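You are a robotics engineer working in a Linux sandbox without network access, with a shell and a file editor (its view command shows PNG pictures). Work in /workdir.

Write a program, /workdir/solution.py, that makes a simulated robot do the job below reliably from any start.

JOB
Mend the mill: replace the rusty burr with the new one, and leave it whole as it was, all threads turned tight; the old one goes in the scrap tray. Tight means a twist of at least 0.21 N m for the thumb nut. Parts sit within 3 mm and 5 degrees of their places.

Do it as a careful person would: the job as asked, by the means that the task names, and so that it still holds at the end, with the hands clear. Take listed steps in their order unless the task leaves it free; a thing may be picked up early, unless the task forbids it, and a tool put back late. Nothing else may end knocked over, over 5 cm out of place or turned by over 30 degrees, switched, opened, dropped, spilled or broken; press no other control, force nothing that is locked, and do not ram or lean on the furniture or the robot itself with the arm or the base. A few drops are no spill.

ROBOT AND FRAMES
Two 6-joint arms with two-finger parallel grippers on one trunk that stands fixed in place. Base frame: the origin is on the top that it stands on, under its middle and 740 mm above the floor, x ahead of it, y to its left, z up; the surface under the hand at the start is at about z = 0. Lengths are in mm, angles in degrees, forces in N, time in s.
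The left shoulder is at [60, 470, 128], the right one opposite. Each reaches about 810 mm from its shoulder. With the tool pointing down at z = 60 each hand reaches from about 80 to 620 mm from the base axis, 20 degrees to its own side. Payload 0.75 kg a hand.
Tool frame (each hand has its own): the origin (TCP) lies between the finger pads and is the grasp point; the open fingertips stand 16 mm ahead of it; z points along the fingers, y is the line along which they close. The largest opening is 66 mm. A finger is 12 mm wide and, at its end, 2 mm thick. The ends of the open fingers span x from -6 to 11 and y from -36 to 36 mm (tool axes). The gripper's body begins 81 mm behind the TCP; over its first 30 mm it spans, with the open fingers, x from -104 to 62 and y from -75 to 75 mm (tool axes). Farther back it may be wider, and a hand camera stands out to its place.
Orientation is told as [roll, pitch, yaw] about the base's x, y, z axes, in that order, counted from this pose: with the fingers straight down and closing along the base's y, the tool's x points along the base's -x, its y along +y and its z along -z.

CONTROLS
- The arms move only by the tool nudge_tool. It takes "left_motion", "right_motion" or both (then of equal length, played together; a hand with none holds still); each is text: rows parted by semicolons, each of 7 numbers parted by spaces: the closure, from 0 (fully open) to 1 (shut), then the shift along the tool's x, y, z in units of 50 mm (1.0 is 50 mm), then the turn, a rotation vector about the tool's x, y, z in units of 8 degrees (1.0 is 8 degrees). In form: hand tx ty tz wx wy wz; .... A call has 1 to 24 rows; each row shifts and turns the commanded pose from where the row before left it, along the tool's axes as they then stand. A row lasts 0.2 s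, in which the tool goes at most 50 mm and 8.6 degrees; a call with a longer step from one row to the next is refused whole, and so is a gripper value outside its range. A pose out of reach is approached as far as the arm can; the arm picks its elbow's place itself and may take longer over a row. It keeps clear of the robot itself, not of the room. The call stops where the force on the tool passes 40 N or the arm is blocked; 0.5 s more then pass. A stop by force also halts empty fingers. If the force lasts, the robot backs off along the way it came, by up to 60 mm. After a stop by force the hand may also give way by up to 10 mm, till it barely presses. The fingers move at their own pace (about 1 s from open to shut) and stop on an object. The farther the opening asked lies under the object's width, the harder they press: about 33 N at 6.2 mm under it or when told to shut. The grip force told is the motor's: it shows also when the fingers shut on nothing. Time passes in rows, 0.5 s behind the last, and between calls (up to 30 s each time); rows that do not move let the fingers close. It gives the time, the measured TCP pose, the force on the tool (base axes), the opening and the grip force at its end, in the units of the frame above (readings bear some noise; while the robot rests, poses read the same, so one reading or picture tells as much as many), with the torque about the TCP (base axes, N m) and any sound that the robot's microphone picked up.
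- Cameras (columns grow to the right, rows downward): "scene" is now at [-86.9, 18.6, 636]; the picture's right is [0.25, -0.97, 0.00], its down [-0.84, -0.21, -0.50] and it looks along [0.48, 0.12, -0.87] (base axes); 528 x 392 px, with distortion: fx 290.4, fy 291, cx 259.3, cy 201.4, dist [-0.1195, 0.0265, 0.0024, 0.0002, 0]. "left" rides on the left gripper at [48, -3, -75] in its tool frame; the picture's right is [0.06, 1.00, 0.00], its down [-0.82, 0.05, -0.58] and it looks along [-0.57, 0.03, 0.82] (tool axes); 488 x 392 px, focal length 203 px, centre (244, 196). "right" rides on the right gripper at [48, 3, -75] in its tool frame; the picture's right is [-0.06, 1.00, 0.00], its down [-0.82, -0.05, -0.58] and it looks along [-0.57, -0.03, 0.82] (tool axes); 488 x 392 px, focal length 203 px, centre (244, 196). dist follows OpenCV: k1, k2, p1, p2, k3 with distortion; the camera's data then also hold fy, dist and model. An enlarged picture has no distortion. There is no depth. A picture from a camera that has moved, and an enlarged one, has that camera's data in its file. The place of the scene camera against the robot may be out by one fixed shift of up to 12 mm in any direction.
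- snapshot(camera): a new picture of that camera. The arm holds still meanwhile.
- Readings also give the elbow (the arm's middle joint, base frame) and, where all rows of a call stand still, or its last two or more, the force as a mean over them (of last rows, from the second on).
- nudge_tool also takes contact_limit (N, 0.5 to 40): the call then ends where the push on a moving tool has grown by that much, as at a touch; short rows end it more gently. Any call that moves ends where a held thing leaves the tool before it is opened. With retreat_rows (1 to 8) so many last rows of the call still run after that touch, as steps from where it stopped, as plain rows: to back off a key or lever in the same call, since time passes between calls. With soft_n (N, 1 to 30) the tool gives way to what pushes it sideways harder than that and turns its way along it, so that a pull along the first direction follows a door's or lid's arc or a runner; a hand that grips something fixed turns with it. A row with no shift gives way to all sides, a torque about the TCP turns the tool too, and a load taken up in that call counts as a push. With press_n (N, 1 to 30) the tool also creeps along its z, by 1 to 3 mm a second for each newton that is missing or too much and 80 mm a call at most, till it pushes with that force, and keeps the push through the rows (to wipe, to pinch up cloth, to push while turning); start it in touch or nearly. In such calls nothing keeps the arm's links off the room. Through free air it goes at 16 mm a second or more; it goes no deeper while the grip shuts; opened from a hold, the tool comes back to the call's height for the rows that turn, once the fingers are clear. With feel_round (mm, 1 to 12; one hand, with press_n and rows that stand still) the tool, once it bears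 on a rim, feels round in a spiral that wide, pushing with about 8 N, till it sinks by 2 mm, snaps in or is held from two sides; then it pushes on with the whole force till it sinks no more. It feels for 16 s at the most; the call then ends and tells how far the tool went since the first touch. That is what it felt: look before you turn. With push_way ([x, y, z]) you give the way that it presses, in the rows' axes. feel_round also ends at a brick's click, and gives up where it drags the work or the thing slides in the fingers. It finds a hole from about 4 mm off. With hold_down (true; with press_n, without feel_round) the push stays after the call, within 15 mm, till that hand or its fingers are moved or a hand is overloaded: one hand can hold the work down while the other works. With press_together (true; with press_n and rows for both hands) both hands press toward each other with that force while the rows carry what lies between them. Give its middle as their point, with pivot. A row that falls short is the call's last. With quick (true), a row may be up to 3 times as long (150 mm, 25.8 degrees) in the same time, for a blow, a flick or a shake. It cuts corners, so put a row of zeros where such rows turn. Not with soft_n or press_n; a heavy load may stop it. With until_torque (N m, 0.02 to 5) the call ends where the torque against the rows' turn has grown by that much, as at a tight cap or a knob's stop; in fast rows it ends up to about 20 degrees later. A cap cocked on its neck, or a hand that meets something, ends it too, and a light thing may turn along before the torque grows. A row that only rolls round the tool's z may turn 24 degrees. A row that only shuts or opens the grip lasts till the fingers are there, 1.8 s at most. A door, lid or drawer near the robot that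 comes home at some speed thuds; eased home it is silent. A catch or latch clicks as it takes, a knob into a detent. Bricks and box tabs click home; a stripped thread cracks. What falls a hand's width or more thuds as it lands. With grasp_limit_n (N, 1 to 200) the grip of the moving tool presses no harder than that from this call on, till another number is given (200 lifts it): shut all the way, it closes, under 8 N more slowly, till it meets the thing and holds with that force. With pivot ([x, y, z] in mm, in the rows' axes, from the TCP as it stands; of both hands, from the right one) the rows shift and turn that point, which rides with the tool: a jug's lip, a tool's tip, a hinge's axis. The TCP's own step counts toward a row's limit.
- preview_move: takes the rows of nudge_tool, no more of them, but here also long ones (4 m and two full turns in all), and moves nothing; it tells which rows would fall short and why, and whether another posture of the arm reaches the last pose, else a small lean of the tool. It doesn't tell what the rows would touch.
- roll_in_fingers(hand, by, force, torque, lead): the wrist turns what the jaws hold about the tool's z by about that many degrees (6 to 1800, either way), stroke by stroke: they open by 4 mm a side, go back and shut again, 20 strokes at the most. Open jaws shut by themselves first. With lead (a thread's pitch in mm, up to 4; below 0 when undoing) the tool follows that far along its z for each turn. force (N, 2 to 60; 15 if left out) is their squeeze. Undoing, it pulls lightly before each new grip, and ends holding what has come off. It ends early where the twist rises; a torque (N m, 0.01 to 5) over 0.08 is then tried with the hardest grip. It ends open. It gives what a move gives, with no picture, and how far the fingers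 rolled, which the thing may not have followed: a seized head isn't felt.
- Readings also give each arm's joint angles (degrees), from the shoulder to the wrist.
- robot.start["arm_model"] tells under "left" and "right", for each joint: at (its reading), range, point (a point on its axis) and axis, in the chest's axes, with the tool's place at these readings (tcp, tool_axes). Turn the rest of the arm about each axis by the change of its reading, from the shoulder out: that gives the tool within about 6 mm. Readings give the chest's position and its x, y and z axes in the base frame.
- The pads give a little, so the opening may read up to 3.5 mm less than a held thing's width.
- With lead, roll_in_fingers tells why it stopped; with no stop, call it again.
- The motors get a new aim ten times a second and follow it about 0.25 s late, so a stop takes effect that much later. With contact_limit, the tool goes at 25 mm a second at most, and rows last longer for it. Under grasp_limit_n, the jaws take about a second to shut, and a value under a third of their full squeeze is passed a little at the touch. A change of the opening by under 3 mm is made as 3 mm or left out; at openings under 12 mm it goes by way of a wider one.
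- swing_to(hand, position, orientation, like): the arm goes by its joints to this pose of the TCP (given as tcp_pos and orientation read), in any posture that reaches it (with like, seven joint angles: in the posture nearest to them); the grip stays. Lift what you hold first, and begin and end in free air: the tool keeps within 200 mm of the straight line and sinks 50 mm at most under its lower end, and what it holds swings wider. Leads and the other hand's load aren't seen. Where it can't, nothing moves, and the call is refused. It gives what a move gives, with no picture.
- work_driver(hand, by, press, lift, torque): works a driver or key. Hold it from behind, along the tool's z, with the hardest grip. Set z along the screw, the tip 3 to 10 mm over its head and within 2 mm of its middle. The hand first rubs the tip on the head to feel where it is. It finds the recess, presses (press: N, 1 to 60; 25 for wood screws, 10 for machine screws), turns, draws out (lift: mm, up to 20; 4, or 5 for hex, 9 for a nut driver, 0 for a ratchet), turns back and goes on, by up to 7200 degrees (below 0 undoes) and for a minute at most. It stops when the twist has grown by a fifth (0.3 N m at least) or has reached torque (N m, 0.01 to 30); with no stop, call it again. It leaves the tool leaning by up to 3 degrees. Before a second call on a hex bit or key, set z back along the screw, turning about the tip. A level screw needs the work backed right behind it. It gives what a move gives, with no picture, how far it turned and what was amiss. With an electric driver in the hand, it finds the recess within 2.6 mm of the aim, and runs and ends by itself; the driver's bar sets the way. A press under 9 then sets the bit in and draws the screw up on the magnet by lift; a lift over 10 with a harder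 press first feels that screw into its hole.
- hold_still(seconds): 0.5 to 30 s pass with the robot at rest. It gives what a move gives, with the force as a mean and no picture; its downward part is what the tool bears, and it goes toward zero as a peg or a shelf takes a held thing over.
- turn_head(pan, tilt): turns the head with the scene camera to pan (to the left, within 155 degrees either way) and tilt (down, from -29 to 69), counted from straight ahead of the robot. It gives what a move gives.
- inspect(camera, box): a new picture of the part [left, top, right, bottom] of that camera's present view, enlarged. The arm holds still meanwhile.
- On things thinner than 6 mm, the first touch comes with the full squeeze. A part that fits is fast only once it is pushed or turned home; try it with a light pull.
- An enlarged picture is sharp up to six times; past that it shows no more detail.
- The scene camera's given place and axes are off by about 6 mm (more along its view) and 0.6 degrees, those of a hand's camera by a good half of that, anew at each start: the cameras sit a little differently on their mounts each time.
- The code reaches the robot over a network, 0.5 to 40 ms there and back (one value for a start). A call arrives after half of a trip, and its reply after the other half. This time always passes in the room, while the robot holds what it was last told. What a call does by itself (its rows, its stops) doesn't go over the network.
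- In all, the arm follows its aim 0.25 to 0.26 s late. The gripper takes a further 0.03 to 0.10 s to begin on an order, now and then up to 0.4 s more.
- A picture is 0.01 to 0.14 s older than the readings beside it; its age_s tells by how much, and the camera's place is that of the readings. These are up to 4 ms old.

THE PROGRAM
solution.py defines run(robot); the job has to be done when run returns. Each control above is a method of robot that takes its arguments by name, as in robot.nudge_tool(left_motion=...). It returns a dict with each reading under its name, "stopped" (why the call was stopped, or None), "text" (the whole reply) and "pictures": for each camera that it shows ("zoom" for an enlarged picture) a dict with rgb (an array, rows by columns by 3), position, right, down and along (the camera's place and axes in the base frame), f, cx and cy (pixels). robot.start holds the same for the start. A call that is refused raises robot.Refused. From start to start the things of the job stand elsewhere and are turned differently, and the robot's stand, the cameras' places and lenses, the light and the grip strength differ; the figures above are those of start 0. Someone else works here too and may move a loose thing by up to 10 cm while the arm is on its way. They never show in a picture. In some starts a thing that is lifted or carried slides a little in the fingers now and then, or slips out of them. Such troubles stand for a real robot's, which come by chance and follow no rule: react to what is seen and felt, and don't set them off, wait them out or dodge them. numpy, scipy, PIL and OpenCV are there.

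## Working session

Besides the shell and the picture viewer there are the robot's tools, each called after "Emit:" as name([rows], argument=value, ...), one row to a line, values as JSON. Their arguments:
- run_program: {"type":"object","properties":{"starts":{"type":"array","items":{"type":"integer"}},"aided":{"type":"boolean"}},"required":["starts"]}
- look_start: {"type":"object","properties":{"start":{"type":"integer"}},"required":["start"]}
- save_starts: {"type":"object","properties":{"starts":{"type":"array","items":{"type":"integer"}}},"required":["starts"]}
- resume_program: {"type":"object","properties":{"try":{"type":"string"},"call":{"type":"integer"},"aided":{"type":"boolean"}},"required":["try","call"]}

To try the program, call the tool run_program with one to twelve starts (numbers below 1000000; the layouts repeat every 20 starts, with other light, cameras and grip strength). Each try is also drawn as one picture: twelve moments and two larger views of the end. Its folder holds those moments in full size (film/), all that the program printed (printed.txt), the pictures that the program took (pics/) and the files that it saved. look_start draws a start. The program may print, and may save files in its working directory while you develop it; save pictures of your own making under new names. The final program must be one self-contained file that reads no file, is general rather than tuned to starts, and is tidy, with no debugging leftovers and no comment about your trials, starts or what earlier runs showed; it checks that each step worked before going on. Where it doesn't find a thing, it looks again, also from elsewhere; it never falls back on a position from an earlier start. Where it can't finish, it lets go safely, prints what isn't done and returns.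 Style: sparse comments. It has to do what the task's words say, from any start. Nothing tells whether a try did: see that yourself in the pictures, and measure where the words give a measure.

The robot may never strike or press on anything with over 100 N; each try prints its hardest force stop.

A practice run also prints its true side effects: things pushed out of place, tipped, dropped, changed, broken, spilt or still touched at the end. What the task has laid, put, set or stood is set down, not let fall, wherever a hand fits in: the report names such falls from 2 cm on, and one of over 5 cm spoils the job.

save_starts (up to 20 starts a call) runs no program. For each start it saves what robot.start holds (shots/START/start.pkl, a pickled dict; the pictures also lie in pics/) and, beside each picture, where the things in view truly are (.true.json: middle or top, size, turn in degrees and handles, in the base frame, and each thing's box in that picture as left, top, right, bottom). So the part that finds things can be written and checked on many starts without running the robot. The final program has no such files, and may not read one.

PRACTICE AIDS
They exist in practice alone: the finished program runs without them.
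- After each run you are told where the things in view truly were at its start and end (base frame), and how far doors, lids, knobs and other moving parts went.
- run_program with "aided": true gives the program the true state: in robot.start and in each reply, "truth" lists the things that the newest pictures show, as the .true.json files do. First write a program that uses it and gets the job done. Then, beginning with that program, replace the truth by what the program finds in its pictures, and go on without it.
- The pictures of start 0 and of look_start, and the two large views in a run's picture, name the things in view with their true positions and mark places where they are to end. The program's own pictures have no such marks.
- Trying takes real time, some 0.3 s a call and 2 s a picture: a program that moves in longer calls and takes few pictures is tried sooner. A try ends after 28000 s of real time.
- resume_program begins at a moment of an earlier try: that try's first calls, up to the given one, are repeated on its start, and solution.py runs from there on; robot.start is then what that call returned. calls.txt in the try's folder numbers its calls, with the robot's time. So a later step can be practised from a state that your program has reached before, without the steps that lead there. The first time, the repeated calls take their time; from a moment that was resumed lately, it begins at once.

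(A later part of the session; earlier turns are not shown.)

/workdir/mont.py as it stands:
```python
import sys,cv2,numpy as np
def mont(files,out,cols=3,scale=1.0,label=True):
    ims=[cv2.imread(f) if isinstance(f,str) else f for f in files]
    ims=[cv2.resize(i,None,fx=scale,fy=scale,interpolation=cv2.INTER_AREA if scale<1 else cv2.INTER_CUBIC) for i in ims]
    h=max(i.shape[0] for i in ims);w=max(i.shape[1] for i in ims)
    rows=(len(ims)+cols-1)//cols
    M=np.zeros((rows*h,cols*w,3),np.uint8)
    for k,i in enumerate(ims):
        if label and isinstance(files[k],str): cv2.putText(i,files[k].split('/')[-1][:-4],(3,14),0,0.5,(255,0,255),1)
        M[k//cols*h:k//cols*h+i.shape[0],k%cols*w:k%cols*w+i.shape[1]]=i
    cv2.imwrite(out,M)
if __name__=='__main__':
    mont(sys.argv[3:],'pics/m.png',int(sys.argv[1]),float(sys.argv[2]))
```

```bash
cd /workdir && sed -n 480,963p src/f_job.py
```

```text
            for part.T in [part.T] + [jog(part.T, np.array([0, 0, 0, 180, 0, 0]), 10.5)] * (part is self.nut):
                refine(pics, {part: part.spread(5, 5, 5, 5)}, [part], others, (6, 4, 2.5, 1.5, 1))
                note('locate', pics, [part], part.name, share(part), part.T[:3, 3], tilt(part.T), others=others)  #DEV
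                sunk = np.clip(-2 - part.shape.extent(part.T)[0], 0, 3)
                best = max(best, (pics[-1].likeness(part, others) - 0.06 * sunk, part.T), key=lambda b: b[0])
        part.T = best[1]
        if best[0] < 0.43:
            part.absent.append(expected)
            part.lost = True
            raise Awkward('the %s is not where it was' % part.name)

    def take(self, arm, part, grip):
        """Looks at the part from above, grips it and lifts it clear."""
        mounted, fallen = part.on is self.mill, part.fallen()
        for attempt in range(5):
            H = self.stance(arm, part, part.pose(), grip, part.yaws)
            if H is None or part.fallen() != fallen or attempt == 4:
                raise Awkward('the %s needs another grip' % part.name)
            way = unit(UP * (H[2, 0] < 0) - H[:3, 2]) if fallen else UP
            hover = moved(H, (25 if mounted else 55) * way)
            if mounted and not attempt:
                hover[2, 3] = max(hover[2, 3], self.aloft(hover)[2, 3])
            away = gap(arm.true, hover)
            if attempt and norm(away[:3]) < 8 and norm(away[3:]) < 25:
                break
            arm.closure = 1 - part.opening / 66
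            if attempt and norm(away) < 45:
                arm.move(hover, step=15)
            else:
                self.travel(arm, hover)
            if mounted:
                self.sight(arm, part.T[2, 3] + part.shape.mid, free={part: part.spread(0.7, 1, 2, 1)})
            else:
                self.locate(arm, part)
        part.blocked.append(H[:3, 1])
        self.close_in(arm, part, H, way)
        arm.grip(0)
        tlog(part)  #DEV
        if not part.width - 4 < arm.width < part.width + 3:
            raise Slip('the fingers missed the %s' % part.name)
        part.put_on(arm)
        part.handled, part.blocked, part.absent = True, [], []
        part.T[1, 3] = inv(grip)[1, 3]
        if mounted:
            self.draw_off(arm, part)
        else:
            arm.move(raised(arm.true, 30), step=10)
        self.check_held(arm, part)

    def close_in(self, arm, part, H, way):
        """Brings the open fingers round the part, stopping just short of what they touch."""
        arm.move(moved(H, 14 * way), step=10)
        drag, short = max(arm.force[2], 3), 0.0
        if not arm.arrived(1.2):
            arm.settle(moved(H, 14 * way), 1.2, 3)
        for _ in range(4):
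            arm.move(raised(H, short), step=6)
            if arm.force[2] > drag + 4 or arm.miss()[2] > 4.5:
                short += 1.5 + max(0, arm.miss()[2] - 1)
                log('touch', part.name, short, arm.force, arm.miss())  #DEV
            elif arm.arrived(1.0):
                break
            if short > 5:
                arm.move(moved(H, 40 * way), step=10)
                raise Awkward('something is in the way of the fingers at the %s' % part.name)

    def on_axis(self, part, z):
        """The tool's pose that has the held part on the shaft's axis at that height."""
        yaw = bearing((inv(self.mill.T) @ part.pose())[:3, 0]) if part.yaws is ANY_YAW else 0
        return self.mill.T @ upright(0, 0, z, yaw) @ inv(part.T)

    def height(self, part):
        return float((inv(self.mill.T) @ part.pose())[2, 3])

    def draw_off(self, arm, part):
        """Slides the held part up the shaft, rocking it where it binds."""
        here = inv(self.mill.T) @ part.pose()
        level = self.mill.T @ erect(here, part.shape.mid) @ inv(part.T)
        if tilt(here) > 1.5:
            arm.move(level, step=4, free=False)
        snug = part in (self.crank, self.nut)
        rise, rocks = 0.0, [0, 0] if part is self.nut else [1.5, -1.5, 3, -3]
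        while self.height(part) < TIP + 2:
            rise += 4 if rise < 8 or snug else 12
            arm.move(raised(level, rise), step=6, free=False)
            while arm.miss()[2] < (-5.5 if snug else -16) or arm.force[2] < -14:
                if not rocks:
                    arm.move(raised(arm.true, -2), free=False)
                    self.set_down(arm, part, arm.goal, self.height(part) - part.seat, self.mill)
                    self.threaded = part is self.nut
                    raise Stuck('the %s does not come off' % part.name)
                rock = jog(np.eye(4), np.array([0, 0, 0, 0, rocks.pop(0), 0]), 10)
                arm.move(raised(level @ rock, rise - 4), raised(level @ rock, rise), step=3, free=False)

    def touch_down(self, arm, part, H, floor=0.0):
        """Sets the held part down where it would be with the tool at H."""
        middle, place = apply(part.pose(), part.centre), apply(H @ part.T, part.centre)
        self.measure_held(arm, part, [arm.look(), arm.look(middle, 2 if part.radius < 30 else 1.3)])
        for part.lean in (part.lean, 14, 24, 32, 90):
            end = part.laying(inv(part.T))
            end = upright(*place[:2], floor, bearing(H[:3, 1]) - bearing(end[:3, 1])) @ end
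            if part.handy(end) and self.over_floor(end, part.opening, -3) and arm.reaches(end, margin=0):
                H = end
                break
        arm.settle(raised(H, 11), 1.5, 2)
        self.set_down(arm, part, raised(H, 11), 11, None)
        part.lost = part.lean > 45
        if not part.lost:
            part.T = erect(part.T)
            part.T[2, 3] = floor

    def set_down(self, arm, part, T, height, on):
        """Lowers the tool from T till the part, about that high over its place, stands, and lets go."""
        arm.begin_descent()
        for drop in np.arange(2.5, height + 18, 2.5):
            if arm.sink(raised(T, -drop)) > (2 if drop > height - 4 else 4.5):
                break
        log('down', part.name, part.pose()[:3, 3], tilt(part.pose()))  #DEV
        self.let_go(arm, part, on)

    def let_go(self, arm, part, on):
        part.put_on(on)
        arm.grip(part.opening)
        closing = arm.true[:3, 1]
        arm.move(moved(arm.true, 45 * unit(UP - closing[2] * closing)), step=12)
        tlog(part)  #DEV

    def free_spot(self, arm, part):
        """The tool's pose for setting the held part down on bare table."""
        xy, room = self.map.xy[::5, ::5].reshape(-1, 2), self.map.room[::5, ::5].ravel()
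        away = lambda p: np.linalg.norm(xy - p[:2], axis=1)
        room = np.min([room, away(arm.shoulder) - 150, away(self.mill.T[:3, 3]) - 95, away(self.tray.T[:3, 3]) - 65], 0)
        cost = away(self.mill.T[:3, 3]) + 0.5 * np.abs(away(arm.shoulder) - 340)
        for other in self.parts:
            if other.on is None and other is not part and not other.lost:
                room = np.minimum(room, away(apply(other.T, other.centre)) - other.radius)
        for thing in (self.new, self.tray):
            cost += np.maximum(0, 150 + part.radius - away(thing.pose()[:3, 3])) * (3 if part is self.hopper else 1)
        cost += 3 * np.maximum(0, part.radius + 55 - room) + 3 * np.maximum(0, 210 - away(self.mill.T[:3, 3]))
        cost += 3 * np.maximum(0, 280 - away(np.zeros(2))) * part.balked
        for margin, lift in ((20, 0), (8, 0), (8, 8)):
            fits = np.flatnonzero(room > max(part.radius, 28) + margin + 2)
            for k in fits[np.argsort(cost[fits])][:400]:
                H = self.stance(arm, part, upright(*xy[k], lift), part.laying(inv(part.T)), range(0, 360, 20))
                if H is not None and self.clearance(H, part.opening, part) > margin and all(
                        self.map.room[self.map.cell(p)] > 6 for p in apply(H, [[-110, y, -81] for y in (-75, 0, 75)])):
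                    return H
        raise Trouble('no room to lay down the %s' % part.name)

    def lay_aside(self, arm, part):
        H = self.free_spot(arm, part)
        self.travel(arm, raised(H, 30))
        self.touch_down(arm, part, H)

    def scrap(self, arm, part):
        for _ in range(3):
            place = raised(self.tray.T, 4)
            H = self.stance(arm, part, place, inv(part.T), ANY_YAW)
            if H is None:
                raise Trouble('the scrap tray is out of reach')
            self.travel(arm, raised(H, 70))
            if self.see_tray(arm) and norm(self.tray.T[:2, 3] - place[:2, 3]) < 25:
                break
        else:
            raise Astray('the scrap tray is not where it was')
        H = moved(H, self.tray.T[:3, 3] - place[:3, 3] + [0, 0, 4])
        arm.move(raised(H, 30), step=15)
        self.touch_down(arm, part, H, 4)
        part.put_on(self.tray)

    def see_tray(self, arm):
        pic, tray, others = arm.look(), self.tray, self.in_sight()
        kept = tray.T
        guesses = [moved(kept, [x, y, 0, 0, 0, a]) for x, y, a in product((-60, 0, 60), (-60, 0, 60), range(-30, 31, 10))]
        red = Map(pic, 15)
        inside = np.array([*product((-35, 0, 35), (-25, 0, 25), [0])], float)
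        mask = red.tinted(RED)
        ranked = [(score + np.mean([mask[red.cell(p)] for p in apply(T, inside)]), T)
                  for score, T in seek(pic, tray, [tray], guesses, 40, others)]
        score, tray.T = max(ranked, key=lambda r: r[0])
        fit([pic], {tray: [8, 8, 1, 0, 0, 6]}, [tray], others)
        note('tray', [pic], [tray], score, share(tray), gap(kept, tray.T), others=others)  #DEV
        if score < 0.8:
            tray.T = kept
        return score >= 0.8

    # ------------------------------------------------------------ putting parts on the shaft

    def slide_on(self, arm, part):
        """Threads the held part on the shaft, looking before each narrow place, and lets it go on its seat."""
        H = self.stance(arm, part, self.mill.T @ upright(z=part.seat), inv(part.T), part.yaws, 25)
        if H is None:
            raise Trouble('the %s cannot be brought to the mill' % part.name)
        part.play += 0.4
        self.travel(arm, raised(H, TIP + 14 - part.seat))
        self.sight(arm, TIP)
        arm.settle(self.on_axis(part, TIP + 8), 1.2)
        if part.gates[0] < TIP:
            self.feed(arm, part, part.gates[0] + 9)
        for _ in range(6):
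            self.sight(arm, min(self.height(part), TIP), 2.5 if part.gates[0] == TIP else 1.4)
            if self.feed(arm, part, part.rest - 7):
                break
            arm.move(raised(arm.true, 7), step=4, free=False)
        else:
            raise Stuck('the %s does not go on' % part.name)
        log('seated', part.name, gap(self.mill.T, part.pose()))  #DEV
        self.let_go(arm, part, self.mill)
        if not self.inspect(arm, part):
            raise Slip('the %s is not on the shaft' % part.name)

    def feed(self, arm, part, lowest):
        """Lowers the held part along the shaft, stirring it where it catches; tells whether it got down."""
        T, z, stirs = self.on_axis(part, 0), self.height(part), 0
        arm.begin_descent()
        while z > lowest:
            fine = any(-20 < z - gate < 11 for gate in part.gates) or z < part.rest + 10
            z = max(lowest, z - (2.5 if fine else 7))
            load = arm.sink(raised(T, z), z > part.gates[-1] - 3)
            if load > (2 if fine else 3.5):
                log('bears', part.name, load, stirs, arm.trim, gap(self.mill.T, part.pose()))  #DEV
                if self.height(part) < part.rest + min(4.5, 0.6 * (part.gates[-1] - part.rest)):
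                    return True
                stirs += 1
                rock = part is self.crank
                if stirs > 5 or all(arm.stir(radius, radius * rock) > load - 0.8 for radius in (3, 4.5)):
                    return False
        return True

    def inspect(self, arm, part):
        """Measures where the part is on the shaft; tells whether it is there at all."""
        part.on, part.T, part.lost, arm.closure = self.mill, upright(z=part.seat), True, 0.0
        self.travel(arm, self.view_pose(arm, apply(self.mill.T, [0, 0, part.seat + 15]), 70, 110, 15))
        height, others, best = part.seat + 15, self.in_sight(), (0.0, part.T)
        pics = self.sight(arm, height, 1.8 if part.radius < 30 else 1.3)
        heights = (THREAD_START, part.seat, TIP) if part is self.nut else (part.seat, *part.gates)
        for z, yaw in product(heights, [0] if part.yaws is ANY_YAW else range(0, 360, 10)):
            part.T = upright(z=z, yaw=yaw)
            fit(pics, {part: part.spread(1.5, 1.5, 4, 4)}, [part], others, (5, 3, 2, 1.3, 1))
            best = max(best, (share(part), part.T), key=lambda b: b[0])
            if best[0] > 0.7:
                break
        part.T, part.lost = best[1], best[0] < 0.5
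        if not part.lost:
            refine(pics, {self.mill: NEARLY}, self.landmarks(), self.in_sight())
            fit(pics, {part: part.spread(1, 1, 4, 4)}, [part], self.in_sight())
            self.mill.T = erect(self.mill.T, height)
        note('inspect', pics, [part], part.name, best[0], share(part), gap(np.eye(4), part.T), part.seated(), others=others)  #DEV
        tlog(part, self.mill)  #DEV
        if part.seated() and part is not self.nut:
            part.T = part.T if part is self.crank else erect(part.T, part.shape.mid)
            part.T[2, 3] = part.seat
        return not part.lost

    # ------------------------------------------------------------ the thumb nut

    def over_nut(self, arm, way):
        """The tool's pose on the nut at the start of a stroke."""
        p = apply(self.mill.T, [0, 0, self.nut.T[2, 3] + 19])
        return hand_at(p, arm.azimuth(p) + way * STROKE / 2)

    def meet_nut(self, arm, way):
        arm.closure = 1 - 40 / 66
        self.travel(arm, raised(self.over_nut(arm, way), 22))
        self.see_nut(arm)
        arm.settle(raised(self.over_nut(arm, way), 14), 1.2)

    def see_nut(self, arm):
        """Measures the nut, which marks the axis, and the crank, which droops while the nut is loose."""
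        nut, crank = self.nut, self.crank
        self.sight(arm, TIP, 2.5, {nut: [0.5, 0.5, 3, 0, 0, 0], crank: [0, 0, 0, 0, 3, 0]})
        self.mill.T, nut.T = self.mill.T @ upright(*nut.T[:2, 3]), upright(z=nut.T[2, 3])
        crank.T = frame(turn([0, np.clip(rotvec(crank.T[:3, :3])[1], 0, 5), 0]), [0, 0, crank.seat])

    def grip_nut(self, arm, way):
        arm.settle(self.over_nut(arm, way), 0.8, 3, step=6)
        arm.grip(0)
        if abs(arm.width - self.nut.width) > 3.5:
            raise Slip('the fingers missed the thumb nut')

    def stroke(self, arm, way, press=0.0, **options):
        """One turn of the wrist with the nut in the fingers; tells whether it went all the way."""
        self.grip_nut(arm, way)
        advance, q = way * PITCH * STROKE / 360, arm.q[5]
        whole = arm.roll(way * STROKE, advance + press, **options)
        self.nut.T = raised(self.nut.T, -PITCH * (arm.q[5] - q) / 360)
        tlog(self.nut, self.crank)  #DEV
        return whole

    def wind_back(self, arm, way):
        arm.grip(40)
        arm.roll(-way * STROKE / 2 - arm.q[5])

    def unscrew(self, arm):
        self.meet_nut(arm, -1)
        for count in range(14):
            loose = self.nut.T[2, 3] > THREAD_START - 0.5
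            self.stroke(arm, -1)
            self.nut.T[2, 3] = min(self.nut.T[2, 3], THREAD_START)
            if loose:
                break
            self.wind_back(arm, -1)
            if count % 2 == 0:
                self.see_nut(arm)
        self.threaded = False
        self.leave_nut(arm)

    def leave_nut(self, arm):
        arm.grip(self.nut.opening)
        arm.move(raised(arm.true, 25), step=10)

    def screw_on(self, arm):
        nut = self.nut
        self.meet_nut(arm, 1)
        self.threaded = True
        for _ in range(14):
            z = nut.T[2, 3]
            press, rate = (1.5 if z > THREAD_START - 1.5 else 0), (10 if z < nut.seat + 1.6 else 23.9)
            if not self.stroke(arm, 1, press, rate=rate, until_torque=0.1):
                self.wind_back(arm, 0)
                self.see_nut(arm)
                if nut.T[2, 3] > nut.seat + 3:
                    self.unscrew(arm)
                    raise Stuck('the thumb nut binds on its thread')
                if self.tighten(arm):
                    self.tight = True
                    return self.leave_nut(arm)
            self.wind_back(arm, 1)
            self.see_nut(arm)
        raise Stuck('the thumb nut does not come tight')

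    def tighten(self, arm):
        """Turns the nut in small steps till the wrist feels it tight, short of where the pads would slip."""
        self.grip_nut(arm, 0)
        twists = []
        while len(twists) < 24 and sum(t > 0.2 for t in twists) < 7:
            arm.roll(2)
            twists.append(-np.mean([arm.feel() for _ in range(2)]) - WRIST_FRICTION)
            log('tighten', arm.q[5], twists[-1], arm.width)  #DEV
            tlog(self.nut, self.mill)  #DEV
            if min(twists[-2:]) > AIM_TWIST:
                break
        return max(twists) > TIGHT + 0.03

    # ------------------------------------------------------------ the order of the work

    def kept(self):
        """The parts that are on the mill as they should end."""
        kept = []
        for part, wanted in zip(self.on_mill()[2:], self.parts[1:]):
            if part is not wanted or not part.seated():
                break
            kept.append(part)
        return kept

    def goal(self, part):
        """Where the part goes next; None is the bare table."""
        if part is self.old:
            return raised(self.tray.T, 4)
        below = [p for p in self.on_mill()[2:] if p is not part]
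        ready = below == self.kept()[:len(below)] and part is self.parts[1 + len(below)] and self.old.on is self.tray
        return self.mill.T @ upright(z=part.seat) if ready and not part.balked else None

    def fetch(self, part):
        self.part = part
        part.balked = False
        arm, grip, part.balked = self.choose(part, self.goal(part))
        self.calibrate(arm)
        self.take(arm, part, grip)

    def deliver(self, arm, part):
        self.part, goal = part, self.goal(part)
        if goal is None or self.stance(arm, part, goal, inv(part.T), part.yaws) is None:
            self.lay_aside(arm, part)
        elif part is self.old:
            self.scrap(arm, part)
        else:
            self.slide_on(arm, part)

    def work_nut(self, work):
        self.part, self.tight = self.nut, False
        for margin, arm in product((4, STRETCHED), self.arms):
            if self.within_reach(arm, self.over_nut(arm, 0), raised(self.over_nut(arm, 0), 22), margin):
                self.calibrate(arm)
                return work(arm)
        raise Trouble('the thumb nut is out of reach')

    def step(self):
        """Does the next thing that is needed; tells whether there was one."""
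        stack, kept = self.on_mill()[2:], self.kept()
        held = [p for p in self.parts if p.on in self.arms]
        lost = [p for p in self.parts if p.lost]
        self.part = None
        if held:
            self.deliver(held[0].on, held[0])
        elif lost:
            self.search(lost[0])
        elif stack != kept and self.nut in stack and self.threaded:
            self.work_nut(self.unscrew)
        elif stack != kept:
            self.fetch(stack[-1])
        elif self.old.on is not self.tray:
            self.fetch(self.old)
        elif self.nut not in kept:
            self.fetch(self.parts[1 + len(kept)])
        elif not self.tight:
            self.work_nut(self.screw_on)
        elif not self.checked:
            self.checked = self.old.lost = True
        else:
            return False
        return True

    def recover(self, trouble):
        """Gets the hand clear and finds out how things stand."""
        if isinstance(trouble, Awkward):
            return
        if isinstance(trouble, Astray):
            return self.survey()
        part = self.part
        for arm in self.arms:
            held = self.held(arm)
            if held and not isinstance(trouble, Slip):
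                held.balked = True
                if norm(held.pose()[:2, 3] - self.mill.T[:2, 3]) < 8:
                    self.draw_off(arm, held)
            elif part and (held or norm(arm.true[:3, 3] - part.pose()[:3, 3]) < 150):
                near = norm(part.pose()[:2, 3] - self.mill.T[:2, 3]) < 60
                part.put_on(None)
                arm.grip(max(arm.width, min(arm.width + 14, part.opening)))
                arm.move(raised(arm.true, 30), step=10)
                if near:
                    self.inspect(arm, part)
                else:
                    part.lost = True

    def mend(self):
        troubles = []
        for _ in range(150):
            try:
                if troubles and troubles[-1]:
                    self.recover(troubles[-1])
                    troubles.append(None)
                checkpoint(self, 'step%d' % DEV['calls'])  #DEV
                if not self.step():
                    return
            except Trouble as trouble:
                print(trouble)
                log('TROUBLE', type(trouble).__name__, trouble, self.part and self.part.name)  #DEV
                tlog(*self.parts, self.mill)  #DEV
                troubles.append(trouble)
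                if [str(t) for t in troubles].count(str(trouble)) > (2 if type(trouble) is Trouble else 5):
                    return

    def withdraw(self, arm):
        """Sets down what the hand still holds, if need be right where it is, and takes the hand away."""
        part = self.held(arm)
        try:
            if part:
                self.lay_aside(arm, part)
        except Trouble as trouble:
            print(trouble)
            if self.held(arm) and not isinstance(trouble, Slip):
                self.set_down(arm, part, arm.true, part.shape.extent(part.pose())[0], None)
        arm.grip(max(arm.width, min(arm.width + 14, 66)))
        self.park(arm)

    def finish(self):
        for arm in self.arms:
            try:
                self.withdraw(arm)
            except Trouble as trouble:
                print(trouble)
        undone = ['the %s is not in its place' % p.name for p in self.parts[1:] if p not in self.kept()]
        undone += ['the thumb nut is not tight'] * (not self.tight)
        undone += ['the rusty burr is not seen in the scrap tray'] * (self.old.on is not self.tray)
        print('Not done: ' + '; '.join(undone) if undone else 'The mill is mended.')


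def run(robot):
    job = Job(robot)
    job.mend()
    job.finish()
```

```bash
cd /workdir && cat src/b_shapes.py src/c_vision.py src/dev.py
```

```text
def box_edges(box):
    return [(a, b) for step in (4, 2, 1) for k, (a, b) in enumerate(zip(corners(box), corners(box)[step:]))
            if not k & step]


HUB, BAR = ((-10.3, -10.3, 0), (10.3, 10.3, 10)), ((10.3, -5.9, 0), (88, 5.9, 5))
MILL = Shape(profile=[(31.5, 93), (31.5, 97), (29, 97), (29, 93), (12, 93), (12, 97), (5, 97)],
             boxes=[((-74, -74, 0), (74, 74, 9)), ((-57, -57, 0), (57, 57, 86)), ((-62, -62, 86), (62, 62, 92))],
             circles=[(31.5, 97), (31.5, 93), (29, 97), (29, 93), (12, 97)],
             rods=slab(75, 0, 10, 3) + slab(63, 85, 93, 3), mid=90)
SHAFT = Shape(profile=[(5, 97), (5, 178), (2.9, 178), (2.9, 197), (1.9, 198), (0, 198)],
              boxes=[((-3.3, -3.3, 178), (3.3, 3.3, 187.8))], circles=[(5, 178), (1.9, 198)],
              sides=[(5, 100, 5, 178), (2.85, 189, 2.85, 196.5)],
              lines=box_edges(((-3.5, -3.5, 178), (3.5, 3.5, 188))), mid=170)
BURR = Shape(profile=[(7.4, 0), (18.4, 0), (18.4, 14.5), (10.8, 28), (5.45, 28), (5.45, 2.1), (7.4, 0)],
             circles=[(18.5, 0.2), (10.8, 28), (5.45, 28)], from_below=[(17.9, 0), (7.4, 0), (5.45, 2.1), (10.8, 28)],
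             sides=[(18.4, 1, 18.4, 14), (18.4, 14.5, 10.8, 28)], mid=14)
RING = Shape(profile=[(21, 0), (27, 0), (27, 32), (25.5, 34), (15.3, 34), (15.3, 28), (21, 0)],
             circles=[(27, 32), (25.5, 34), (15.3, 34), (27, 0)], sides=[(27, 1, 27, 32)], mid=25)
HOPPER = Shape(profile=[(28, 8), (28, 0), (30.6, 0), (30.6, 8), (52, 37), (52, 51), (49, 51), (49, 37),
                        (30.5, 8.1), (19, 8.1)],
               circles=[(52, 51), (49, 51), (52, 37), (49, 37), (30.5, 8.1), (19, 8.1), (30.6, 0), (30.6, 8)],
               sides=[(52, 37, 52, 51), (30.6, 8, 52, 37), (30.6, 0, 30.6, 8)], mid=35)
CRANK = Shape(boxes=[HUB, BAR, ((73, -9, 12), (91, 9, 34))], circles=[(12.9, 31.6, 82.3)],
              lines=box_edges(HUB) + box_edges(BAR)[:4] + square(3.75, 10),
              sides=[(5.6, 6, 12.9, 20.3, 82.3), (12.9, 20.3, 12.9, 31.6, 82.3)], mid=5)
NUT = Shape(profile=[(4.4, 0), (8, 0), (8, 5), (13.9, 5), (13.9, 16), (3.2, 16), (3.2, 1.3), (4.4, 0)],
            circles=[(13.9, 16), (3.2, 16), (13.9, 5), (8, 0)],
            from_below=[(13.9, 16), (13.9, 5), (8, 0), (4.4, 0), (3.2, 1.3)],
            sides=[(13.9, 5, 13.9, 16), (8, 0, 8, 5)], mid=12)
TRAY = Shape(boxes=[((-60, y, 0), (60, y + 2, 23)) for y in (-50, 48)]
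             + [((x, -50, 0), (x + 2, 50, 23)) for x in (-60, 58)],
             lines=[((-48, y, 24), (48, y, 24)) for y in (-50, 50)] + [((x, -38, 24), (x, 38, 24)) for x in (-60, 60)],
             mid=24)
PAGE = [(0, -210, 0), (0, 210, 0), (134, 210, 265), (134, -210, 265)]
LEAFLET_OUTLINE = Shape(lines=list(zip(PAGE, PAGE[1:] + PAGE[:1])), mid=130)
LEAFLET = Shape(boxes=[((27 * k - 20, -220, 0), (195, 220, 53 * k + 53)) for k in range(5)])
MAST = Shape(profile=[(45, 0), (45, 700)])
ARM_BASE = Shape(profile=[(90, 0), (90, 170)],
                 boxes=[((-x, -y, 0), (x, y, 22)) for x, y in ((112, 50), (85, 85), (50, 112))])
HAND_BODY = np.array([*product((-104, -62, -20, 20, 62), (-75, -38, 0, 38, 75), (-81, -111)),
                      *product((-45, 0, 45), (-45, 0, 45), (-150, -200))], float)


# ---------------------------------------------------------------- vision

# A tint is a range of hue, of saturation and of brightness, against the table's white.
STEEL = (-180, 180), (0, 0.22), (0.2, 0.85)
BRASS = (28, 62), (0.35, 2), (0.25, 9)
RUST = (5, 32), (0.35, 2), (0.15, 0.9)
WOOD = (0, 40), (0.25, 2), (0.15, 0.9)
IRON = (-180, 180), (0, 0.3), (0, 0.45)
RED = (-14, 14), (0.22, 2), (0.3, 9)


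def white_of(pixels):
    light = pixels.min(1)
    return np.median(pixels[light >= np.percentile(light, 65)], 0)


def shades(rgb):
    hue, colour, light = cv2.split(cv2.cvtColor(rgb.astype(np.float32), cv2.COLOR_RGB2HSV))
    return wrap(hue), colour, light


def tinted(values, tint):
    return np.all([(low <= value) & (value <= high) for value, (low, high) in zip(values, tint)], 0)


class Thing:
    """A shape with its pose on another thing, in a hand or in the room."""

    def __init__(self, name, shape, T, on=None):
        self.name, self.shape, self.T, self.on = name, shape, T, on
        self.matches = np.zeros(0)

    def pose(self):
        return self.T if self.on is None else self.on.pose() @ self.T

    def put_on(self, on):
        self.T = self.pose() if on is None else inv(on.pose()) @ self.pose()
        self.on = on


class Picture:
    def __init__(self, data, T=None, white=None):
        self.rgb = data['rgb']
        self.h, self.w = self.rgb.shape[:2]
        self.f, self.c = data['f'], np.array([data['cx'], data['cy']]) - 0.5
        if data.get('dist') is not None:
            K = np.array([[self.f, 0, self.c[0]], [0, data.get('fy', self.f), self.c[1]], [0, 0, 1]])
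            plain = np.array([[self.f, 0, self.c[0]], [0, self.f, self.c[1]], [0, 0, 1]])
            self.rgb = cv2.undistort(self.rgb, K, np.array(data['dist'], float), None, plain)
        axes = np.array([data['right'], data['down'], data['along']], float).T
        self.T = frame(Rotation.from_matrix(axes).as_matrix(), data['position']) if T is None else T
        self.img = cv2.GaussianBlur(self.rgb.astype(np.float32), (0, 0), 0.8)
        self.white = white_of(self.img.reshape(-1, 3)) if white is None else white
        self.maps = {}

    def project(self, P):
        P = (np.asarray(P, float) - self.T[:3, 3]) @ self.T[:3, :3]
        return self.c + self.f * P[..., :2] / np.maximum(P[..., 2:], 1.0)

    def ray(self, uv):
        return self.T[:3, :3] @ unit(np.r_[uv - self.c, self.f])

    def on_level(self, uv, z):
        d = self.ray(uv)
        return self.T[:3, 3] + d * (z - self.T[2, 3]) / min(d[2], -1e-3)

    def inside(self, uv, margin=3):
        return (uv > margin).all(-1) & (uv < [self.w - 1 - margin, self.h - 1 - margin]).all(-1)

    def box_round(self, P, zoom):
        half = np.array([self.w, self.h]) / zoom / 2
        uv = np.clip(self.project(P), half, [self.w, self.h] - half)
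        return [int(round(v)) for v in (*(uv - half), *(uv + half))]

    def outline(self, things, others=()):
        """Rows of thing number, point on the thing, pixel and edge normal for the edges in view."""
        bodies = [(t.shape, t.pose()) for t in (*things, *(o for o in others if o not in things))]
        out = []
        for i, (shape, T) in enumerate(bodies[:len(things)]):
            eye = apply(inv(T), self.T[:3, 3])
            E = shape.edges(eye, self.f / max(norm(eye - [0, 0, shape.mid]), 60))
            E = E[self.inside(self.project(apply(T, E[:, :3])))]
            for other, To in bodies:
                E = E[~other.hides(apply(inv(To), self.T[:3, 3]), apply(inv(To) @ T, E[:, :3]))]
            E = E[np.sort(np.unique(self.project(apply(T, E[:, :3])) // 4 @ [1, 1000], return_index=True)[1])]
            uv = self.project(apply(T, E[:, :3]))
            along = unit(self.project(apply(T, E[:, :3] + 0.1 * E[:, 3:])) - uv)
            out.append(np.c_[np.full(len(E), i), E[:, :3], uv, along[:, 1], -along[:, 0]])
        return np.vstack(out)

    def likeness(self, part, others):
        """How sure the part's last fit is: by its edges, the colour within them and how much of it shows."""
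        S = self.outline([part], others)
        if len(S) < 12:
            return 0.0
        uv, n = S[:, 4:6], S[:, 6:8]
        inward = n * np.sign(((self.project(apply(part.pose(), part.centre)) - uv) * n).sum(1, keepdims=True))
        colour, shows = self.share_of(part.tint, [uv + 3 * inward, uv + 7 * inward]), len(S) / len(self.outline([part]))
        wood = self.share_of(WOOD, [self.project(apply(part.pose(), part.knob))]) if len(part.knob) else 1
        DEV['cs'] = colour, shows, share(part), wood  #DEV
        return share(part) * min(1, 0.4 + colour) * min(1, 0.3 + shows) * min(1, 0.65 + 0.7 * wood)

    def share_of(self, tint, pixels):
        colours = cv2.remap(self.img, np.float32(pixels), None, cv2.INTER_LINEAR)
        return tinted(shades(colours / self.white), tint[:2]).mean()

    def edges_across(self, S, reach):
        """Places and strengths of the edges met along each outline point's normal."""
        s = np.arange(-reach - 1, reach + 2, dtype=np.float32)
        uv, n, colour = S[:, None, 4:6], S[:, None, 6:8], 0
        for aside in (-1.5, 0, 1.5):
            xy = (uv + aside * n[..., ::-1] * [-1, 1] + s[None, :, None] * n).astype(np.float32)
            colour = colour + cv2.remap(self.img, xy[..., 0], xy[..., 1], cv2.INTER_LINEAR,
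                                        borderMode=cv2.BORDER_REPLICATE) / 3
        g = np.linalg.norm(colour[:, 2:] - colour[:, :-2], axis=2) / 2
        a, b, c = g[:, :-2], g[:, 1:-1], g[:, 2:]
        peak = (b > a) & (b >= c)
        at = s[2:-2] + np.where(peak, 0.5 * (a - c) / np.minimum(a - 2 * b + c, -1e-6), 0)
        return at, np.where(peak, b ** 2 / (b ** 2 + 16), 0)

    def edge_maps(self, blur):
        if blur not in self.maps:
            gx, gy = (cv2.Sobel(self.img, cv2.CV_32F, i, 1 - i) / 8 for i in (1, 0))
            xx, xy, yy = (gx * gx).sum(2), (gx * gy).sum(2), (gy * gy).sum(2)
            self.maps[blur] = []
            for a in np.arange(12) * np.pi / 6:
                m = np.maximum((np.cos(a) * (xx - yy) + 2 * np.sin(a) * xy) / (xx + yy + 25), 0) ** 2
                m = cv2.dilate(m.astype(np.float32), np.ones((3, 3)))
                self.maps[blur].append(cv2.GaussianBlur(m, (0, 0), blur))
        return self.maps[blur]

    def best_shift(self, S, reach, blur=1.5):
        """The shift in pixels that lays the outline best on the picture's edges, and its score."""
        if len(S) < 12:
            return np.zeros(2), 0.0
        S, size = S[::1 + len(S) // 400], 2 * reach + 1
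        maps = [cv2.copyMakeBorder(m, *[reach] * 4, cv2.BORDER_CONSTANT, value=0.1) for m in self.edge_maps(blur)]
        total = np.zeros((size, size), np.float32)
        bins = np.round(np.arctan2(S[:, 7], S[:, 6]) * 12 / np.pi).astype(int) % 12
        for (u, v), b in zip(np.round(S[:, 4:6]).astype(int), bins):
            total += maps[b][v:v + size, u:u + size]
        v, u = np.unravel_index(total.argmax(), total.shape)
        return np.array([u - reach, v - reach], float), float(total.max()) / len(S)


def seek(pic, root, things, guesses, reach, others=(), level=True, blur=1.5):
    """Poses of root, best first, from sliding each guess over the picture.

    A level search keeps the guess's height; otherwise it is swung about the camera.
    """
    kept, found = root.T, []
    base = np.eye(4) if root.on is None else root.on.pose()
    for T in guesses:
        for span in (reach, 5):
            root.T = inv(base) @ T
            shift, score = pic.best_shift(pic.outline(things, others), span, blur)
            middle = apply(T, [0, 0, root.shape.mid])
            uv = pic.project(middle)
            if level:
                T = moved(T, pic.on_level(uv + shift, middle[2]) - middle)
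            else:
                R = turn(np.degrees(np.cross(pic.ray(uv), pic.ray(uv + shift))))
                T = frame(R, pic.T[:3, 3] - R @ pic.T[:3, 3]) @ T
        found.append((score, T))
    root.T = kept
    return sorted(found, key=lambda f: -f[0])


def fit(pics, free, things, others=(), widths=(4, 2.5, 1.5, 1.0)):
    """Moves the free things (each with its spread in shift and turn) till the edges of things match.

    Returns the information matrix of the motion; each thing keeps how well its edge points matched.
    """
    start = {t: t.T for t in free}
    spread = np.concatenate([np.array(s, float) for s in free.values()])
    used = np.flatnonzero(spread)

    def place(x):
        d = np.zeros(len(spread))
        d[used] = x
        for t, step in zip(free, d.reshape(-1, 6)):
            t.T = jog(start[t], step, t.shape.mid)

    def offsets(x):
        place(x)
        poses, out = np.array([t.pose() for t in things]), []
        for pic, S in views:
            T = poses[S[:, 0].astype(int)]
            P = np.einsum('nij,nj->ni', T[:, :3, :3], S[:, 1:4]) + T[:, :3, 3]
            out.append(((pic.project(P) - S[:, 4:6]) * S[:, 6:8]).sum(1))
        return np.concatenate(out)

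    x, prior = np.zeros(len(used)), np.diag(spread[used] ** -2.0)
    for width in widths:
        views = [(pic, S) for pic in pics for S in [pic.outline(things, others)] if len(S)]
        if not views:
            for t in things:
                t.matches = np.zeros(0)
            return prior
        met = [pic.edges_across(S, int(3 * width + 2)) for pic, S in views]
        at, strength = (np.vstack([m[k] for m in met]) for k in (0, 1))
        J = np.array([offsets(x + e) for e in 1e-3 * np.eye(len(x))]).T / 1e-3
        d = np.zeros(len(at))
        for _ in range(5):
            like = strength * np.exp(-0.5 * ((at - d[:, None]) / width) ** 2)
            total = like.sum(1) + 1e-9
            weighted = J.T * total / (total + 0.15) / (4 * width ** 2)
            H = weighted @ J + prior
            step = np.linalg.solve(H, weighted @ ((like * at).sum(1) / total - d) - prior @ x)
            x, d = x + step, d + J @ step
        place(x)
    owner = np.concatenate([S[:, 0] for _, S in views])
    for i, t in enumerate(things):
        t.matches = like.max(1)[owner == i]
    return H


def refine(pics, free, things, others=(), widths=(4, 2.5, 1.5, 1.0)):
    """Like fit, but also from nearer and farther off, as edges that lie close together can be mixed up."""
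    root, results = next(iter(free)), []
    base = np.eye(4) if root.on is None else root.on.pose()
    eye = apply(inv(base), pics[0].T[:3, 3])

    def attempt(poses, depth, widths):
        for thing, T in zip(free, poses):
            thing.T = T
        root.T = moved(root.T, depth * (apply(root.T, [0, 0, root.shape.mid]) - eye))
        information = fit(pics, free, things, others, widths)
        results.append((share(*things), [t.T for t in free], [t.matches for t in things], information))

    start = [t.T for t in free]
    attempt(start, 0, widths)
    for poses, depth in [(start, 0)] + [(results[0][1], depth) for depth in (-0.018, 0.018, -0.036, 0.036)]:
        attempt(poses, depth, (1.5, 1, 1))
    _, poses, matches, information = max(results, key=lambda result: result[0])
    for thing, T in zip(free, poses):
        thing.T = T
    for thing, found in zip(things, matches):
        thing.matches = found
    return information


def share(*things):
    """The share of these things' edges that their last fit found."""
    matches = np.concatenate([t.matches for t in things])
    return float(matches.sum() / (len(matches) + 8))
import pickle, base64, time, zlib
np.set_printoptions(precision=2, suppress=True, linewidth=220)
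DEV = dict(n=0, calls=0, truth=None, save=True, t0=time.time())
def log(*a):
    with open('log.txt', 'a') as f:
        f.write('[%d] ' % DEV['calls'] + ' '.join(('%.2f' % x) if isinstance(x, (float, np.floating)) else str(x) for x in a) + '\n')
def show(arm):
    r, h = arm.state, arm.hand
    log('   .', h[0], r['time_s'], arm.true[:3, 3], np.array(r[h + '_orientation']), 'F', arm.force, 'tw %.2f' % arm.twist, 'w', arm.width, r[h + '_gripper_force'], *[l[:230] for l in r['text'].split('\n') if l and not l.startswith(('left_', 'right_', 'chest', 'head', 'time', 'left joints', 'right joints'))])
def overlay(pic, things, others=()):
    im = pic.rgb[:, :, ::-1].copy()
    if things:
        for row in pic.outline(things, others):
            u, v = np.round(row[4:6]).astype(int)
            im[v:v + 2, u:u + 2] = [(255, 0, 255), (0, 255, 0), (255, 255, 0), (0, 0, 255), (255, 0, 0), (0, 128, 255), (255, 255, 255), (128, 0, 255)][int(row[0]) % 8]
    return im
def note(tag, pics, things, *a, others=()):
    DEV['n'] += 1
    log('NOTE', DEV['n'], tag, *a)
    if not DEV['save']: return
    for k, pic in enumerate(pics):
        cv2.imwrite('n%03d_%d_%s.jpg' % (DEV['n'], k, tag.replace(' ', '_')), overlay(pic, things, others))
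    rec = dict(tag=tag, pics=[dict(jpg=cv2.imencode('.jpg', p.rgb, [1, 96])[1], f=p.f, c=p.c, T=p.T, white=p.white) for p in pics], things=[(t.name, t.pose()) for t in things], others=[(t.name, t.pose()) for t in others],
               width=[(t.on.width, t.pose()) for t in others if t.name == 'fingers'], truth=DEV['truth'])
    pickle.dump(rec, open('n%03d.pkl' % DEV['n'], 'wb'))
def truth(name):
    for t in DEV['truth'] or []:
        if t['name'] == name: return t
def tlog(*things):
    for th in things:
        t = truth({'hopper': 'bean hopper', 'crank': 'mill crank', 'mill': 'coffee mill'}.get(th.name, th.name))
        if t: log('TRUTH', th.name, t['centre'], t['yaw'], t['tilt'], 'mill', (truth('coffee mill') or {}).get('centre'))
class Spy:
    def __init__(s, robot, start=None):
        s.robot, s.start, s.Refused = robot, start or robot.start, robot.Refused
        DEV['truth'] = robot.start.get('truth')
    def __getattr__(s, name):
        def call(**kw):
            r = getattr(s.robot, name)(**kw)
            DEV['calls'] += 1
            if r.get('truth'): DEV['truth'] = r['truth']
            return r
        return call
class Pk(pickle.Pickler):
    def persistent_id(s, o):
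        if isinstance(o, Spy): return 'robot'
        if isinstance(o, type) and o.__name__ in globals() and globals()[o.__name__] is o: return 'cls ' + o.__name__
        if o is ANY_YAW: return 'cls ANY_YAW'
        if isinstance(o, Shape):
            for k, v in globals().items():
                if v is o: return 'cls ' + k
def checkpoint(job, tag):
    import io
    for v in [a.view for a in job.arms] + [job.head.view]: v.maps = {}; v.img = None
    m = job.map
    if m is not None: m.hue = m.colour = m.light = None; m.xy = m.xy.astype(np.float32)
    b = io.BytesIO(); Pk(b).dump((job, DEV['calls'], DEV['n']))
    open('ck_%s.bin' % tag.replace(' ', '_'), 'wb').write(zlib.compress(b.getvalue(), 1))
    if DEV.get('start') is None:
        DEV['start'] = 1; pickle.dump(job.robot.start, open('start.pkl', 'wb'))
    log('CHECKPOINT', tag, 'real %.0f' % (time.time() - DEV['t0']))
def restore(robot):
    import io
    start, blob = pickle.loads(zlib.decompress(base64.b64decode(STATE)))
    spy = Spy(robot, start)
    class U(pickle.Unpickler):
        def persistent_load(s, pid): return spy if pid == 'robot' else globals()[pid[4:]]
    job, DEV['calls'], DEV['n'] = U(io.BytesIO(zlib.decompress(blob))).load()
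    for v in [a.view for a in job.arms] + [job.head.view]: v.white = white_of(v.rgb.reshape(-1, 3).astype(np.float32))
    for p, q in zip(job.parts, make_parts()):
        p.holds, p.knob = q.holds, q.knob
        for k, v in vars(q).items(): p.__dict__.setdefault(k, v)
    return job
```

```bash
cd /workdir && ls runs | tail -12 && cat seg.py && cat T.sh && cat t27.py && cat lib.py
```

```text
050_start24
051_start24
052_start24
053_start24
054_start24
055_start24
056_start1019
056_start1022
056_start1502
056_start1503
056_start1507
056_start1509
import sys,re
d,a,b=sys.argv[1],int(sys.argv[2]),int(sys.argv[3]); w=int(sys.argv[4]) if len(sys.argv)>4 else 170
prev=None
for l in open(d+'/log.txt'):
    m=re.match(r'\[(\d+)\]',l)
    if not m or not a<=int(m.group(1))<=b: continue
    l=re.sub(r'\s+',' ',l.rstrip()).replace('[ ','[').replace(' ]',']')
    if ' miss [' in l and prev: prev+=' M'+re.search(r'miss (\[[^\]]*\])',l).group(1)+('' if 'True' in l else '*'); continue
    if prev: print(prev[:w])
    prev=l
print(prev[:w])
#!/bin/bash
# events of a run
grep "TROUBLE\|bears\|seated\|recognise\|inspect\|stopped in\|stopped:" $1/log.txt | grep -v "torque grew" | sed 's/\s\+/ /g; s/\[ /[/g' | cut -c1-${2:-150}
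from lib import *
import traceback
j=ck('runs/056_start1019','step123')
for a in j.arms: a.send=lambda *x,**k: (_ for _ in ()).throw(Stuck('would move'))
arm,grip,b=j.choose(j.crank,None); H=j.stance(arm,j.crank,j.crank.pose(),grip,(0,)); print(arm.hand,H[:3,3],arm.joints_for(H),arm.q)
hover=raised(H,25); hover[2,3]=max(hover[2,3],j.aloft(hover)[2,3]); print(hover[:3,3],arm.joints_for(hover),j.aloft(H,j.crank,grip)[2,3], arm.joints_for(j.aloft(H,j.crank,grip)))
import glob,pickle,cv2,numpy as np,os
_src=''.join(open(p).read() for p in sorted(glob.glob('/workdir/src/[a-z]_*.py')))
exec(compile(_src,'src','exec'))
exec(open('/workdir/src/dev.py').read())
def log(*a): print(*a)
from mont import mont
def load(run,n):
    if '/' not in str(run): run=glob.glob('/workdir/runs/%03d_*'%int(run))[0]
    r=pickle.load(open('%s/n%03d.pkl'%(run,n),'rb')); pics=[]
    for p in r['pics']:
        T=p['T']; pic=Picture(dict(rgb=cv2.imdecode(p['jpg'],1),f=p['f'],cx=p['c'][0]+.5,cy=p['c'][1]+.5,right=T[:3,0],down=T[:3,1],along=T[:3,2],position=T[:3,3]),T); pics.append(pic)
    st=pickle.load(open(run+'/start.pkl','rb'))['pictures']
    for p,pic in zip(r['pics'],pics):
        cam='scene' if pic.w>500 else ['left','right'][int(np.argmin([norm(w[1][:3,3]-pic.T[:3,3]) for w in sorted(r['width'],key=lambda w:-w[1][1,3])]))]
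        pic.white=p.get('white',white_of(st[cam]['rgb'].reshape(-1,3).astype(np.float32)))
    r['P']=pics; r['poses']=dict(r['things']+r['others'])
    r['fingers']=[Thing('fingers',finger_bulk(w[0]),w[1]) if isinstance(w,tuple) else Thing('fingers',finger_bulk(w),r['poses']['fingers']) for w in r['width']]
    return r
def bundle(build,x0,sig,widths=(4,2.5,1.5,1,1)):
    """build(x)-> list of (pics,things,others)"""
    names=list(x0); x=np.array([x0[n] for n in names],float); xs=x.copy(); prior=np.diag([sig[n]**-2. for n in names])
    def pts(x,masks=None):
        out=[];ms=[];k=0
        for pics,things,others in build(dict(zip(names,x))):
            for pic in pics:
                S=[]
                for t in things:
                    T=t.pose(); eye=apply(inv(T),pic.T[:3,3])
                    if masks is None: sc=pic.f/max(norm(eye-[0,0,t.shape.mid]),60)
                    else: sc=masks[k][1]
                    E=t.shape.edges(eye,sc); P=apply(T,E[:,:3]); uv=pic.project(P)
                    if masks is None:
                        m=pic.inside(uv)
                        for o in list(things)+list(others):
                            Io=inv(o.pose()); m&=~o.shape.hides(apply(Io,pic.T[:3,3]),apply(Io,P))
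                        ms.append((m,sc,uv))
                    else:
                        m=masks[k][0]
                        if len(m)!=len(uv): uv=masks[k][2]; E=np.zeros((len(m),6))
                    k+=1
                    al=unit(pic.project(apply(T,E[:,:3]+.1*E[:,3:]))-uv)
                    S.append(np.c_[np.zeros((len(uv),4)),uv,al[:,1],-al[:,0]][m])
                out.append((pic,np.vstack(S)))
        return out,ms
    for w in widths:
        V,ms=pts(x); S=np.vstack([s for _,s in V])
        met=[p.edges_across(s,int(3*w+2)) for p,s in V if len(s)]; at,st=(np.vstack([m[k] for m in met]) for k in (0,1))
        J=np.array([((np.vstack([s for _,s in pts(x+e,ms)[0]])[:,4:6]-S[:,4:6])*S[:,6:8]).sum(1) for e in 1e-4*np.eye(len(x))]).T/1e-4
        J[np.abs(J)>200]=0
        d=np.zeros(len(at))
        for _ in range(6):
            like=st*np.exp(-.5*((at-d[:,None])/w)**2); tot=like.sum(1)+1e-9; W=J.T*tot/(tot+.15)/(4*w*w); H=W@J+prior
            step=np.linalg.solve(H,W@((like*at).sum(1)/tot-d)-prior@(x-xs)); x=x+step; d=d+J@step
    sd=np.sqrt(np.diag(np.linalg.inv(H)))
    print('match',like.max(1).mean())
    return dict(zip(names,x)),dict(zip(names,sd))
def posevars(x0,sig,name,spread):
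    for k,s in enumerate(spread):
        if s: x0[name+'.%d'%k]=0; sig[name+'.%d'%k]=s
def posed(x,name,T,mid): return jog(T,np.array([x.get(name+'.%d'%k,0) for k in range(6)]),mid)
def box_lines(lo,hi):
    out=[]
    for ax in range(3):
        o=[k for k in range(3) if k!=ax]
        for a in (lo,hi):
            for b in (lo,hi):
                p=np.zeros(3);q=np.zeros(3);p[ax]=lo[ax];q[ax]=hi[ax];p[o[0]]=q[o[0]]=a[o[0]];p[o[1]]=q[o[1]]=b[o[1]]; out.append((p,q))
    return out
def ck(run,tag):
    import io
    if '/' not in str(run): run=glob.glob('/workdir/runs/%03d_*'%int(run))[0]
    class R: start=pickle.load(open(run+'/start.pkl','rb')); Refused=Exception
    class U(pickle.Unpickler):
        def persistent_load(s,pid): return R if pid=='robot' else globals()[pid[4:]]
    job=U(io.BytesIO(zlib.decompress(open(run+'/ck_%s.bin'%tag,'rb').read()))).load()[0]
    for p,q in zip(job.parts,make_parts()):
        p.holds,p.knob=q.holds,q.knob
        for k,v in vars(q).items(): p.__dict__.setdefault(k,v)
    return job
```

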